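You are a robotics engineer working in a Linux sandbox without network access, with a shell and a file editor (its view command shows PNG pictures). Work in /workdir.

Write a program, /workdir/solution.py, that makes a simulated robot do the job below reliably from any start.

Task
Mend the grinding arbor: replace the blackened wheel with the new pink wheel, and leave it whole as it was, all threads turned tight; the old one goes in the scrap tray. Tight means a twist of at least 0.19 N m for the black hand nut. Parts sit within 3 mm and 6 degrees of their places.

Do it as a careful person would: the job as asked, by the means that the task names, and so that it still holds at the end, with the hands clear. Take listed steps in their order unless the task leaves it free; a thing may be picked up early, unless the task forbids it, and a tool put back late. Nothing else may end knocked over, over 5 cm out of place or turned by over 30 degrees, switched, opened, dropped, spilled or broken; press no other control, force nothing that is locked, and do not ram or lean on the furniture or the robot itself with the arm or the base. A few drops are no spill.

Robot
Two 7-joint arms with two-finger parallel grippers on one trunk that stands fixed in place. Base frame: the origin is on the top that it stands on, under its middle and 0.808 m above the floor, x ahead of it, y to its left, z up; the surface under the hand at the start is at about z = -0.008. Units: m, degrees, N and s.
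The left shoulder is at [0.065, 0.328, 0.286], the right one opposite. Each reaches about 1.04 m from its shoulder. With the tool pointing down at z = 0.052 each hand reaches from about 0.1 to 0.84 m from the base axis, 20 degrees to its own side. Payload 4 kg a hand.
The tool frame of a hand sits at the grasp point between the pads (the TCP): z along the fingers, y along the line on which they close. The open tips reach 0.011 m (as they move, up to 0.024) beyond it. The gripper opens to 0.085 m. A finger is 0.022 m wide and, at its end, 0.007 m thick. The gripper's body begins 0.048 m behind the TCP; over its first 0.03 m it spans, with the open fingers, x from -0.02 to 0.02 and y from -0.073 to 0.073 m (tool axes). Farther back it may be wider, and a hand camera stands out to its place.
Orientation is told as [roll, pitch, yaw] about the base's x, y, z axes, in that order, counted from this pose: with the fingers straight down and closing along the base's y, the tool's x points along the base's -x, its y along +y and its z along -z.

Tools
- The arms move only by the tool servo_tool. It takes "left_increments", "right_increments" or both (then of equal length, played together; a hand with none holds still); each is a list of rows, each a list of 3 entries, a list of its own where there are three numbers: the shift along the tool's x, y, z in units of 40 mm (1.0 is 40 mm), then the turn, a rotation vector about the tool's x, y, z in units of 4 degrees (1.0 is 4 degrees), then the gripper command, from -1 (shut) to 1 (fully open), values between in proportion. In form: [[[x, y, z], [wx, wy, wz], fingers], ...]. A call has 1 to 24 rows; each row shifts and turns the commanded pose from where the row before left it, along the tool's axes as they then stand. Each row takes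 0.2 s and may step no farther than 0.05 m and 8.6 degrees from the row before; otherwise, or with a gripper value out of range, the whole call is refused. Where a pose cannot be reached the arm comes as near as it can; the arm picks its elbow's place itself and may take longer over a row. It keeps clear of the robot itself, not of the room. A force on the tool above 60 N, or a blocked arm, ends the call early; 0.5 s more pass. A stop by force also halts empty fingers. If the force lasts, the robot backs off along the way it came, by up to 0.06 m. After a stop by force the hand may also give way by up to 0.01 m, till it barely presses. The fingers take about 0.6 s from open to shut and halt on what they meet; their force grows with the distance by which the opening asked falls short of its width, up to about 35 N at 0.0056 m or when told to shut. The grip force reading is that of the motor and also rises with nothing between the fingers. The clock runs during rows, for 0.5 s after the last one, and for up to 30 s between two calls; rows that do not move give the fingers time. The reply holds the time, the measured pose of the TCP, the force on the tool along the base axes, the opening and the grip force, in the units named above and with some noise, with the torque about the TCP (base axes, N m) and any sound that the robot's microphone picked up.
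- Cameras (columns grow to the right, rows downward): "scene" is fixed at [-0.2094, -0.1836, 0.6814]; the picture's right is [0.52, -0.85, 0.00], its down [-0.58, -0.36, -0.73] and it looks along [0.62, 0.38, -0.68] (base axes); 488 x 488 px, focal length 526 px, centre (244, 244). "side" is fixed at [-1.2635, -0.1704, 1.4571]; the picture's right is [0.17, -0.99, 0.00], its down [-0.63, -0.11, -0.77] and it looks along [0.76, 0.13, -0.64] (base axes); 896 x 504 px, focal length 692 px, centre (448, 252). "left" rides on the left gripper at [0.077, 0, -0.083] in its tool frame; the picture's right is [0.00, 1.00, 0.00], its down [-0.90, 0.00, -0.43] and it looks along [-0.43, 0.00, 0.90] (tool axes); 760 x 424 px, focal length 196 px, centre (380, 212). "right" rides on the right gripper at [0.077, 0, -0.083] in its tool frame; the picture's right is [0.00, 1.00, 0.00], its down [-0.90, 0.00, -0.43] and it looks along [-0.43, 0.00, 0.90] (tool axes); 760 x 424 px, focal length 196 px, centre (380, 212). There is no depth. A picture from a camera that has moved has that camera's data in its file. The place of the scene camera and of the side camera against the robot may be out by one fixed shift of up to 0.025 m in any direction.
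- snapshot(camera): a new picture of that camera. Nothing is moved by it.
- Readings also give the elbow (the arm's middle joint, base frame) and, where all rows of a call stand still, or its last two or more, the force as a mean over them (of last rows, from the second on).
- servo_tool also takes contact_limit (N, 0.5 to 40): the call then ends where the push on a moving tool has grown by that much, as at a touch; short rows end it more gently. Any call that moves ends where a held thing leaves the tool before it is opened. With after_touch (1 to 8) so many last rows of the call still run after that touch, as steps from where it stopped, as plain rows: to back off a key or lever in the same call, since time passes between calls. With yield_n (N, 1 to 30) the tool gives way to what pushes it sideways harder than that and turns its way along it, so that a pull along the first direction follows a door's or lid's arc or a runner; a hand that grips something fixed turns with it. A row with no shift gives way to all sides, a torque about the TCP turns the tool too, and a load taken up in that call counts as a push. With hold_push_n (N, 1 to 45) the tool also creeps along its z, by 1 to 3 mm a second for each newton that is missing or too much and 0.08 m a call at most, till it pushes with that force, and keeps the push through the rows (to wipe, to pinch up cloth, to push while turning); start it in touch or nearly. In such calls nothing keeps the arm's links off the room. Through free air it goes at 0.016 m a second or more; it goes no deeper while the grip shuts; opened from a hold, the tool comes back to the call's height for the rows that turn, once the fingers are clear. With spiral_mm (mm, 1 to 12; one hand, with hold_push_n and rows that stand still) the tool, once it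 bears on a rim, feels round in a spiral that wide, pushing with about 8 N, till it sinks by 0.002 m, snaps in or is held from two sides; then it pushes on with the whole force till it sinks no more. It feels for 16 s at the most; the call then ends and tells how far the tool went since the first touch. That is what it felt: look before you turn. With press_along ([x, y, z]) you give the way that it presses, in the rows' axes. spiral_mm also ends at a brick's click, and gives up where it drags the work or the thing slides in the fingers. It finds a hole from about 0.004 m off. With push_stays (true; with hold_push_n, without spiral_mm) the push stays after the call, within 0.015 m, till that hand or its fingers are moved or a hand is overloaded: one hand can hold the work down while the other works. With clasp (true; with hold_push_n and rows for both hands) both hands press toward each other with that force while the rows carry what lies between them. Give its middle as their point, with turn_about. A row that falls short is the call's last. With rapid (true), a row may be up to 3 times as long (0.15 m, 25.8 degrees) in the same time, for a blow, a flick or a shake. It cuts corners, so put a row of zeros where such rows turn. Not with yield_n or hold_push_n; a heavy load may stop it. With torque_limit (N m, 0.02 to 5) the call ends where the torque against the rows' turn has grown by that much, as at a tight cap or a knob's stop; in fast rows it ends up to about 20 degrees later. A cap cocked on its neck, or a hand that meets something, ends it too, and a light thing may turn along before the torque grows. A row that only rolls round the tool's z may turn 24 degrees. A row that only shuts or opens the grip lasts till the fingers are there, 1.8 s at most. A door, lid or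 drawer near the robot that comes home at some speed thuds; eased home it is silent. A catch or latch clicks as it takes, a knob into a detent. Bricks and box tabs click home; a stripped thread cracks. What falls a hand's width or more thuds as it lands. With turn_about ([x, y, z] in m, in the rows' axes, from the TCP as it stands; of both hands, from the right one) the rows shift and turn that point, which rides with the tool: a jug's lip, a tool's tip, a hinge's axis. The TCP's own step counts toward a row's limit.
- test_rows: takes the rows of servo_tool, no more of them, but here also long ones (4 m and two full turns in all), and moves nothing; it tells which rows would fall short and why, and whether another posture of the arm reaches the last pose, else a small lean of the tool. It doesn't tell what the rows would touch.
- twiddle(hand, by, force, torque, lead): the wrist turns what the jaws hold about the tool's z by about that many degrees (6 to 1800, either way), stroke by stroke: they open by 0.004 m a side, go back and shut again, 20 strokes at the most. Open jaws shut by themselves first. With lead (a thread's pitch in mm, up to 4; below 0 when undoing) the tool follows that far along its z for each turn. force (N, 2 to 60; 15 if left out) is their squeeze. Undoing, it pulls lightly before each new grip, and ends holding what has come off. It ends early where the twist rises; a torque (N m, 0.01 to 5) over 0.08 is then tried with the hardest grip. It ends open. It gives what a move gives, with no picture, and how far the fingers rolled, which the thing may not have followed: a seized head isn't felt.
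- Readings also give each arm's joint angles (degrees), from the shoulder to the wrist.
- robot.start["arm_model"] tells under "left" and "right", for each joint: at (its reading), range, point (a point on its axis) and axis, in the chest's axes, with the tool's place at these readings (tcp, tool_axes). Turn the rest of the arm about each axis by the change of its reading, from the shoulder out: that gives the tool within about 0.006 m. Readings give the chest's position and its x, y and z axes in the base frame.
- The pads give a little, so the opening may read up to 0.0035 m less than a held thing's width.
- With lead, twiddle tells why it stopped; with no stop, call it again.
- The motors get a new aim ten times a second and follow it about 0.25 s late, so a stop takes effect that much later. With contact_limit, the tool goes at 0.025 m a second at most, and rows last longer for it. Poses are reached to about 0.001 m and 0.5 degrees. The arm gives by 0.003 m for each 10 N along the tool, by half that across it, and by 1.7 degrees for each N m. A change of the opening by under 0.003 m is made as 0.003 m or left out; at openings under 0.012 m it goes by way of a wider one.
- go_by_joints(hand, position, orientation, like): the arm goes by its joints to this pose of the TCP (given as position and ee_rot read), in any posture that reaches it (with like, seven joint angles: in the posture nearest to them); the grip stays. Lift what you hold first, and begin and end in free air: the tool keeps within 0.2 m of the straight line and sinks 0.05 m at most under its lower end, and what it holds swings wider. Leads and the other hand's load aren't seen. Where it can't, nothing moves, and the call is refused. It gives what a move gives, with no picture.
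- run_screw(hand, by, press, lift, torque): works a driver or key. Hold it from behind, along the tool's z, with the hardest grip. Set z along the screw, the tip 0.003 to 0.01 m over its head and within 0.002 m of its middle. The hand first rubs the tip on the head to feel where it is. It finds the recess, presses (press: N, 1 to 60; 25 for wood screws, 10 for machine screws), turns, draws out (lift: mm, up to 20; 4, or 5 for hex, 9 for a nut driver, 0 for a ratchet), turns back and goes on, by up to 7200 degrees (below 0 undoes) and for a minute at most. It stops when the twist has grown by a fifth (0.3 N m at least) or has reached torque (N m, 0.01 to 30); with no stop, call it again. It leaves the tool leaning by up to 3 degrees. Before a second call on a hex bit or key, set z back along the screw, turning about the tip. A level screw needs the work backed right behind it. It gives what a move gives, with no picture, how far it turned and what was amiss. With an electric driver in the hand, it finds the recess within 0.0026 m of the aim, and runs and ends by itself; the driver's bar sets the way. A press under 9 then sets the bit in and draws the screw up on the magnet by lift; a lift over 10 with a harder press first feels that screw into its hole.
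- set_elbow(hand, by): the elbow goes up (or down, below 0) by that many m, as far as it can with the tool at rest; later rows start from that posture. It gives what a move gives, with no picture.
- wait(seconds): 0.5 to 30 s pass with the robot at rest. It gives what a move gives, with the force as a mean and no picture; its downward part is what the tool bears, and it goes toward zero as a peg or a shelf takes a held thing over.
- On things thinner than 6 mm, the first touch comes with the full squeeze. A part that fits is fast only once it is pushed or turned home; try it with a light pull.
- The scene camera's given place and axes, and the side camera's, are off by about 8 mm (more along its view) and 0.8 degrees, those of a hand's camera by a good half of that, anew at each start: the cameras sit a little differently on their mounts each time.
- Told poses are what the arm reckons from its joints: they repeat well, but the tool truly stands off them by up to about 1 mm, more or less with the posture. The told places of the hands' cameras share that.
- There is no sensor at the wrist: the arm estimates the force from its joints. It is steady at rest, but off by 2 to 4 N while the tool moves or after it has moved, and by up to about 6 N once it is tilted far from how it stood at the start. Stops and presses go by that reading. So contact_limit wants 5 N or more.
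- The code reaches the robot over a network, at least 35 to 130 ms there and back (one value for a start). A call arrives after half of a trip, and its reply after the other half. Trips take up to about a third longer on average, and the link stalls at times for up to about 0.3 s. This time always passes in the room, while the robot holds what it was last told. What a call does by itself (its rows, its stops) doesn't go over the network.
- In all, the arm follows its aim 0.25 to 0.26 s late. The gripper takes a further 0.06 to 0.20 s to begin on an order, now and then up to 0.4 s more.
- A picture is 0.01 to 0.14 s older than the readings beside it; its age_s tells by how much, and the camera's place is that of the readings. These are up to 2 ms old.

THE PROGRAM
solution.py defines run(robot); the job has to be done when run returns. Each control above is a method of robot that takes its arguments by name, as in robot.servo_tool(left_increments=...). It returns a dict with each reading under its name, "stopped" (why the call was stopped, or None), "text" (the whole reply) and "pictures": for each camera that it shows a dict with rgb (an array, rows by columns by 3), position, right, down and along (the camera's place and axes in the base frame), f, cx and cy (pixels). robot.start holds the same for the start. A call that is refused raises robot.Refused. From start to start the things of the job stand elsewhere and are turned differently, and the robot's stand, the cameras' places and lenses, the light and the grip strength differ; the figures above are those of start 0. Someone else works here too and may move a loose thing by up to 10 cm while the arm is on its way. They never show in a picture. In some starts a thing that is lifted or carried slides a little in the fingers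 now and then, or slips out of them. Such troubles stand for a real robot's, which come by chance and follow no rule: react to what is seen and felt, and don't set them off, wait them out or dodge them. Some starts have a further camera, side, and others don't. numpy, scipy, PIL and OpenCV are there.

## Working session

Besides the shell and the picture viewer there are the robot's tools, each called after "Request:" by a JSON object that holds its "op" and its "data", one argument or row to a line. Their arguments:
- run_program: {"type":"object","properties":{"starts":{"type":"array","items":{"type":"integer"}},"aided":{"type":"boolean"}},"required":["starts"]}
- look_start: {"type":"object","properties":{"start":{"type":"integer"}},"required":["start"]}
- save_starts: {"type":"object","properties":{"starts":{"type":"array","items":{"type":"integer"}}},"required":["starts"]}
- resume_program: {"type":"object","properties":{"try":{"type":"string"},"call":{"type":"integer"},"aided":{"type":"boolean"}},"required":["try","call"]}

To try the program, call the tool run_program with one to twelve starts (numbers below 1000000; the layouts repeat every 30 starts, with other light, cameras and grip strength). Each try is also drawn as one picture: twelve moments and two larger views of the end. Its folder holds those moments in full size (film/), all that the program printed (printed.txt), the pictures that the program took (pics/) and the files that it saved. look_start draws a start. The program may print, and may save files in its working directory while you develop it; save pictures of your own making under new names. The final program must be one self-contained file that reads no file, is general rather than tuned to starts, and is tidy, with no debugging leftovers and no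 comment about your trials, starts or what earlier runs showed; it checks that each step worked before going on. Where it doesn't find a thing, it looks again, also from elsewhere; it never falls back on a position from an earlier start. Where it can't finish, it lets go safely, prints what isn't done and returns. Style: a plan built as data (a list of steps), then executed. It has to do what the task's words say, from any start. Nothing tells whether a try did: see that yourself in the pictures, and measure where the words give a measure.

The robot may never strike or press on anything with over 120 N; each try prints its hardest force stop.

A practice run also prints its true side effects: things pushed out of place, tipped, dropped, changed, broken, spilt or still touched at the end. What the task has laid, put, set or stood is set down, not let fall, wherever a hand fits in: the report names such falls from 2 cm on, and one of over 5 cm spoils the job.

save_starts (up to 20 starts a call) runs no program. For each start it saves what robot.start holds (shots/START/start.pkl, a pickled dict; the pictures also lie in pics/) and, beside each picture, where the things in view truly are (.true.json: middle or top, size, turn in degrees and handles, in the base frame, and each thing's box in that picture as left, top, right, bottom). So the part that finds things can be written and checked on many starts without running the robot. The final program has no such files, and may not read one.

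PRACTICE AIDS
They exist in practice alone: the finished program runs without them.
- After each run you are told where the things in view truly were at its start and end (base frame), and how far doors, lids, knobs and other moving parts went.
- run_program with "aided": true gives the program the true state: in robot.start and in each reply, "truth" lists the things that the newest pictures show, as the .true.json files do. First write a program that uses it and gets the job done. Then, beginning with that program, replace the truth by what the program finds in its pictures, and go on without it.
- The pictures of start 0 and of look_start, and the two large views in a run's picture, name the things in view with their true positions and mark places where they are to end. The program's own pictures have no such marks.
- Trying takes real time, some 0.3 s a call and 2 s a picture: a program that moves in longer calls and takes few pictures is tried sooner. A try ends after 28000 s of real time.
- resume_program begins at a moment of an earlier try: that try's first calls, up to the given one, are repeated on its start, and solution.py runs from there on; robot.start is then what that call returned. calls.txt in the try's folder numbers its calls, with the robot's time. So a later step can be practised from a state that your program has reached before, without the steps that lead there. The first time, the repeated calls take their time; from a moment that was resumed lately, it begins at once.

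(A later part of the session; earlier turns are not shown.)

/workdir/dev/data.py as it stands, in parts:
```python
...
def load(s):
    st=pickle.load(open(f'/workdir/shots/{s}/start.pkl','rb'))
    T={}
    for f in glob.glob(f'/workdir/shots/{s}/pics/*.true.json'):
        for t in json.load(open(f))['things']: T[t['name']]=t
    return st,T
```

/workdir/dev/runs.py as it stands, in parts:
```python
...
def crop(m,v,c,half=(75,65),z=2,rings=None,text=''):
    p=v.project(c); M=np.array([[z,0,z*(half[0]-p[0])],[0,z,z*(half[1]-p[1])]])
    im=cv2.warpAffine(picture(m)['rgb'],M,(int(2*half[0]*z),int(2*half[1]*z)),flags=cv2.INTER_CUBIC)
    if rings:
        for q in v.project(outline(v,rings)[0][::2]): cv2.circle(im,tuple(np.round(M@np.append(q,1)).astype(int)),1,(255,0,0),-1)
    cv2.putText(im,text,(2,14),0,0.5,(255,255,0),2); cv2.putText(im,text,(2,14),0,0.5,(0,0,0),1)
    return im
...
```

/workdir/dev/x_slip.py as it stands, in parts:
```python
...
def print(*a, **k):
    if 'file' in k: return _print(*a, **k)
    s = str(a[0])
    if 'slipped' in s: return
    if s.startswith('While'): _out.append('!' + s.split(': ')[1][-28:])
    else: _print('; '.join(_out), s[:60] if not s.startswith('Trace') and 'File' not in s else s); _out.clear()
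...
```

```bash
cd /workdir; md5sum solution.py runs/033_start171/solution.py; grep -nE "open\(|pickle|truth|LOG|start [0-9]|trial|debug|TODO" solution.py; grep -h "While" runs/03[123]_*/printed.txt | sed 's/.*: the //' | sed -E 's/.*(slipped|shifted|upside).*/\1/' | sort | uniq -c; python - <<'EOF'
import ast,re,glob
s=open('/workdir/solution.py').read()
names=[n.name for n in ast.walk(ast.parse(s)) if isinstance(n,(ast.FunctionDef,ast.ClassDef))]
print('unused:',[n for n in names if len(re.findall(r'\b'+n+r'\b',s))<2 and n not in('run','__init__')])
from PIL import Image
import json
fs=sorted(f for f in glob.glob('/workdir/runs/033_start171/pics/*.png') if 'left' in f or 'right' in f)
z=[json.load(open(f[:-4]+'.json'))['position'][2] for f in fs]
first=min(range(8,16),key=lambda k:abs(z[k]-z[-1])); print(fs[first],z[first],fs[-1],z[-1])
S=Image.new('RGB',(1000,500))
for k,f in enumerate((fs[first],fs[-1])): S.paste(Image.open(f).convert('RGB').crop((310,180,450,320)).resize((500,500),Image.LANCZOS),(500*k,0))
S.save('/workdir/pics/nut171.png')
EOF
```

```text
aef37f07f5f55e10bd9afec887de6356  solution.py
aef37f07f5f55e10bd9afec887de6356  runs/033_start171/solution.py
      4 shifted
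     11 slipped
      1 upside
unused: []
/workdir/runs/033_start171/pics/083_left.png 0.2048 /workdir/runs/033_start171/pics/700_left.png 0.2033
```

View /workdir/pics/nut171.png

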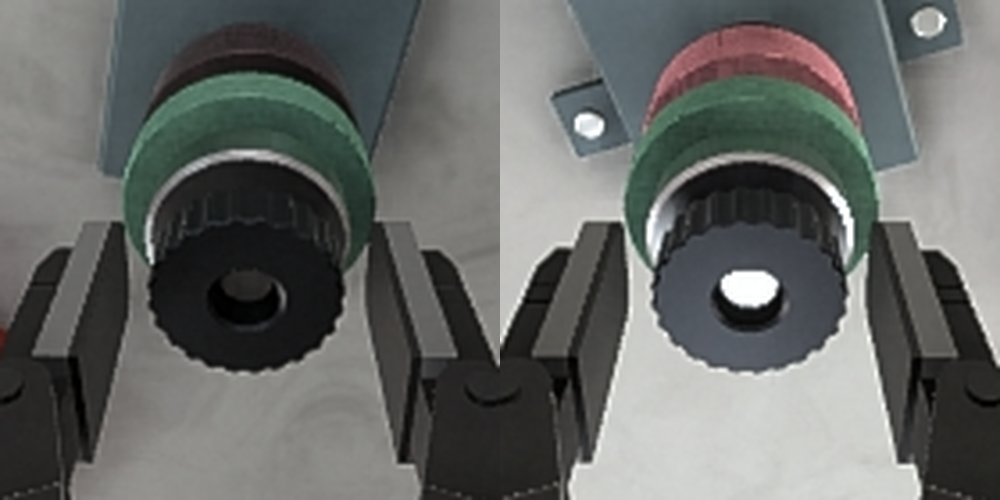

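View /workdir/runs/033_start171/film.png

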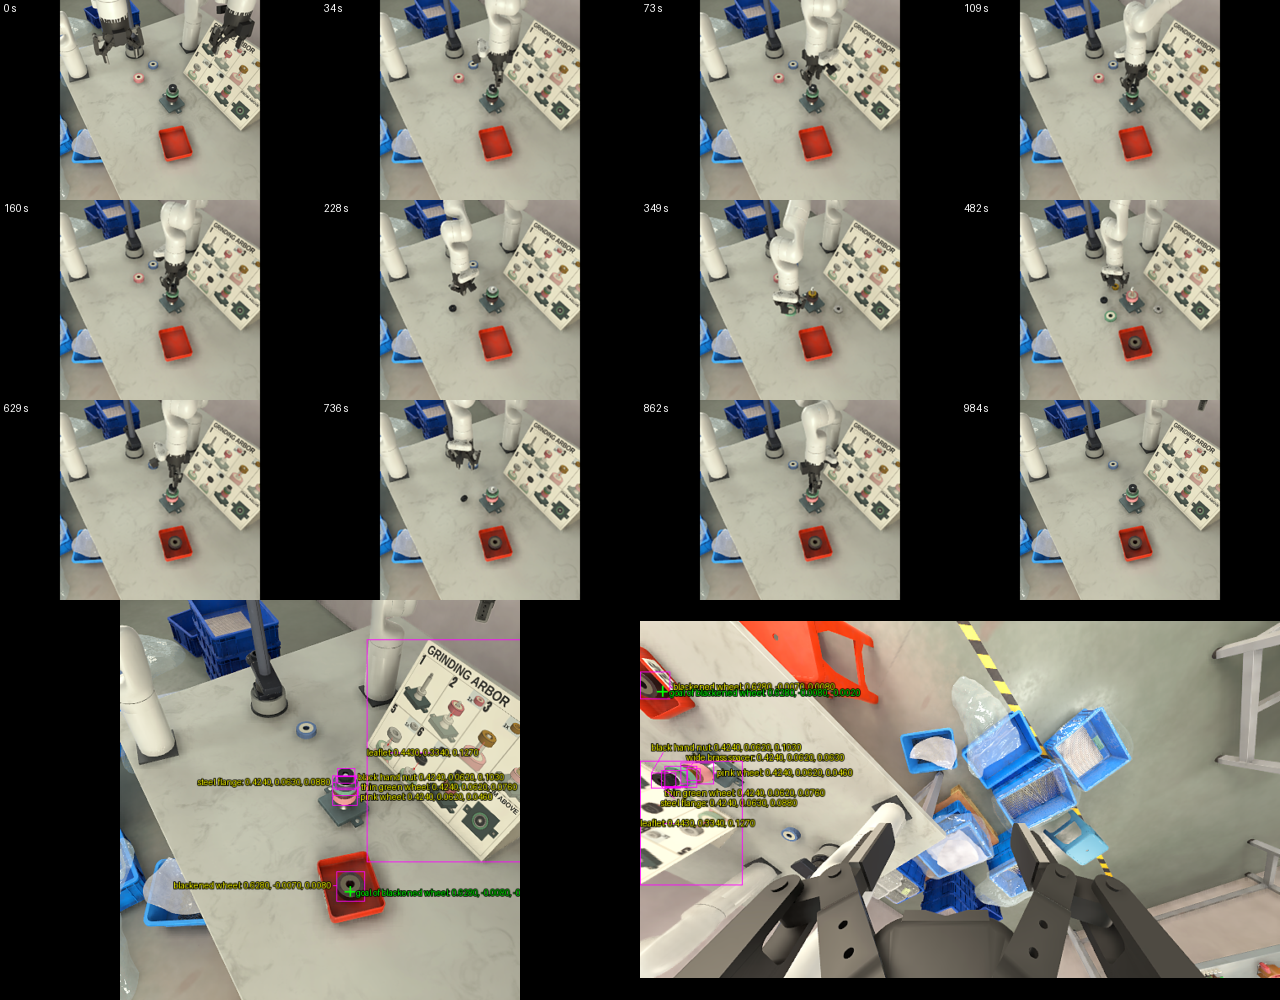

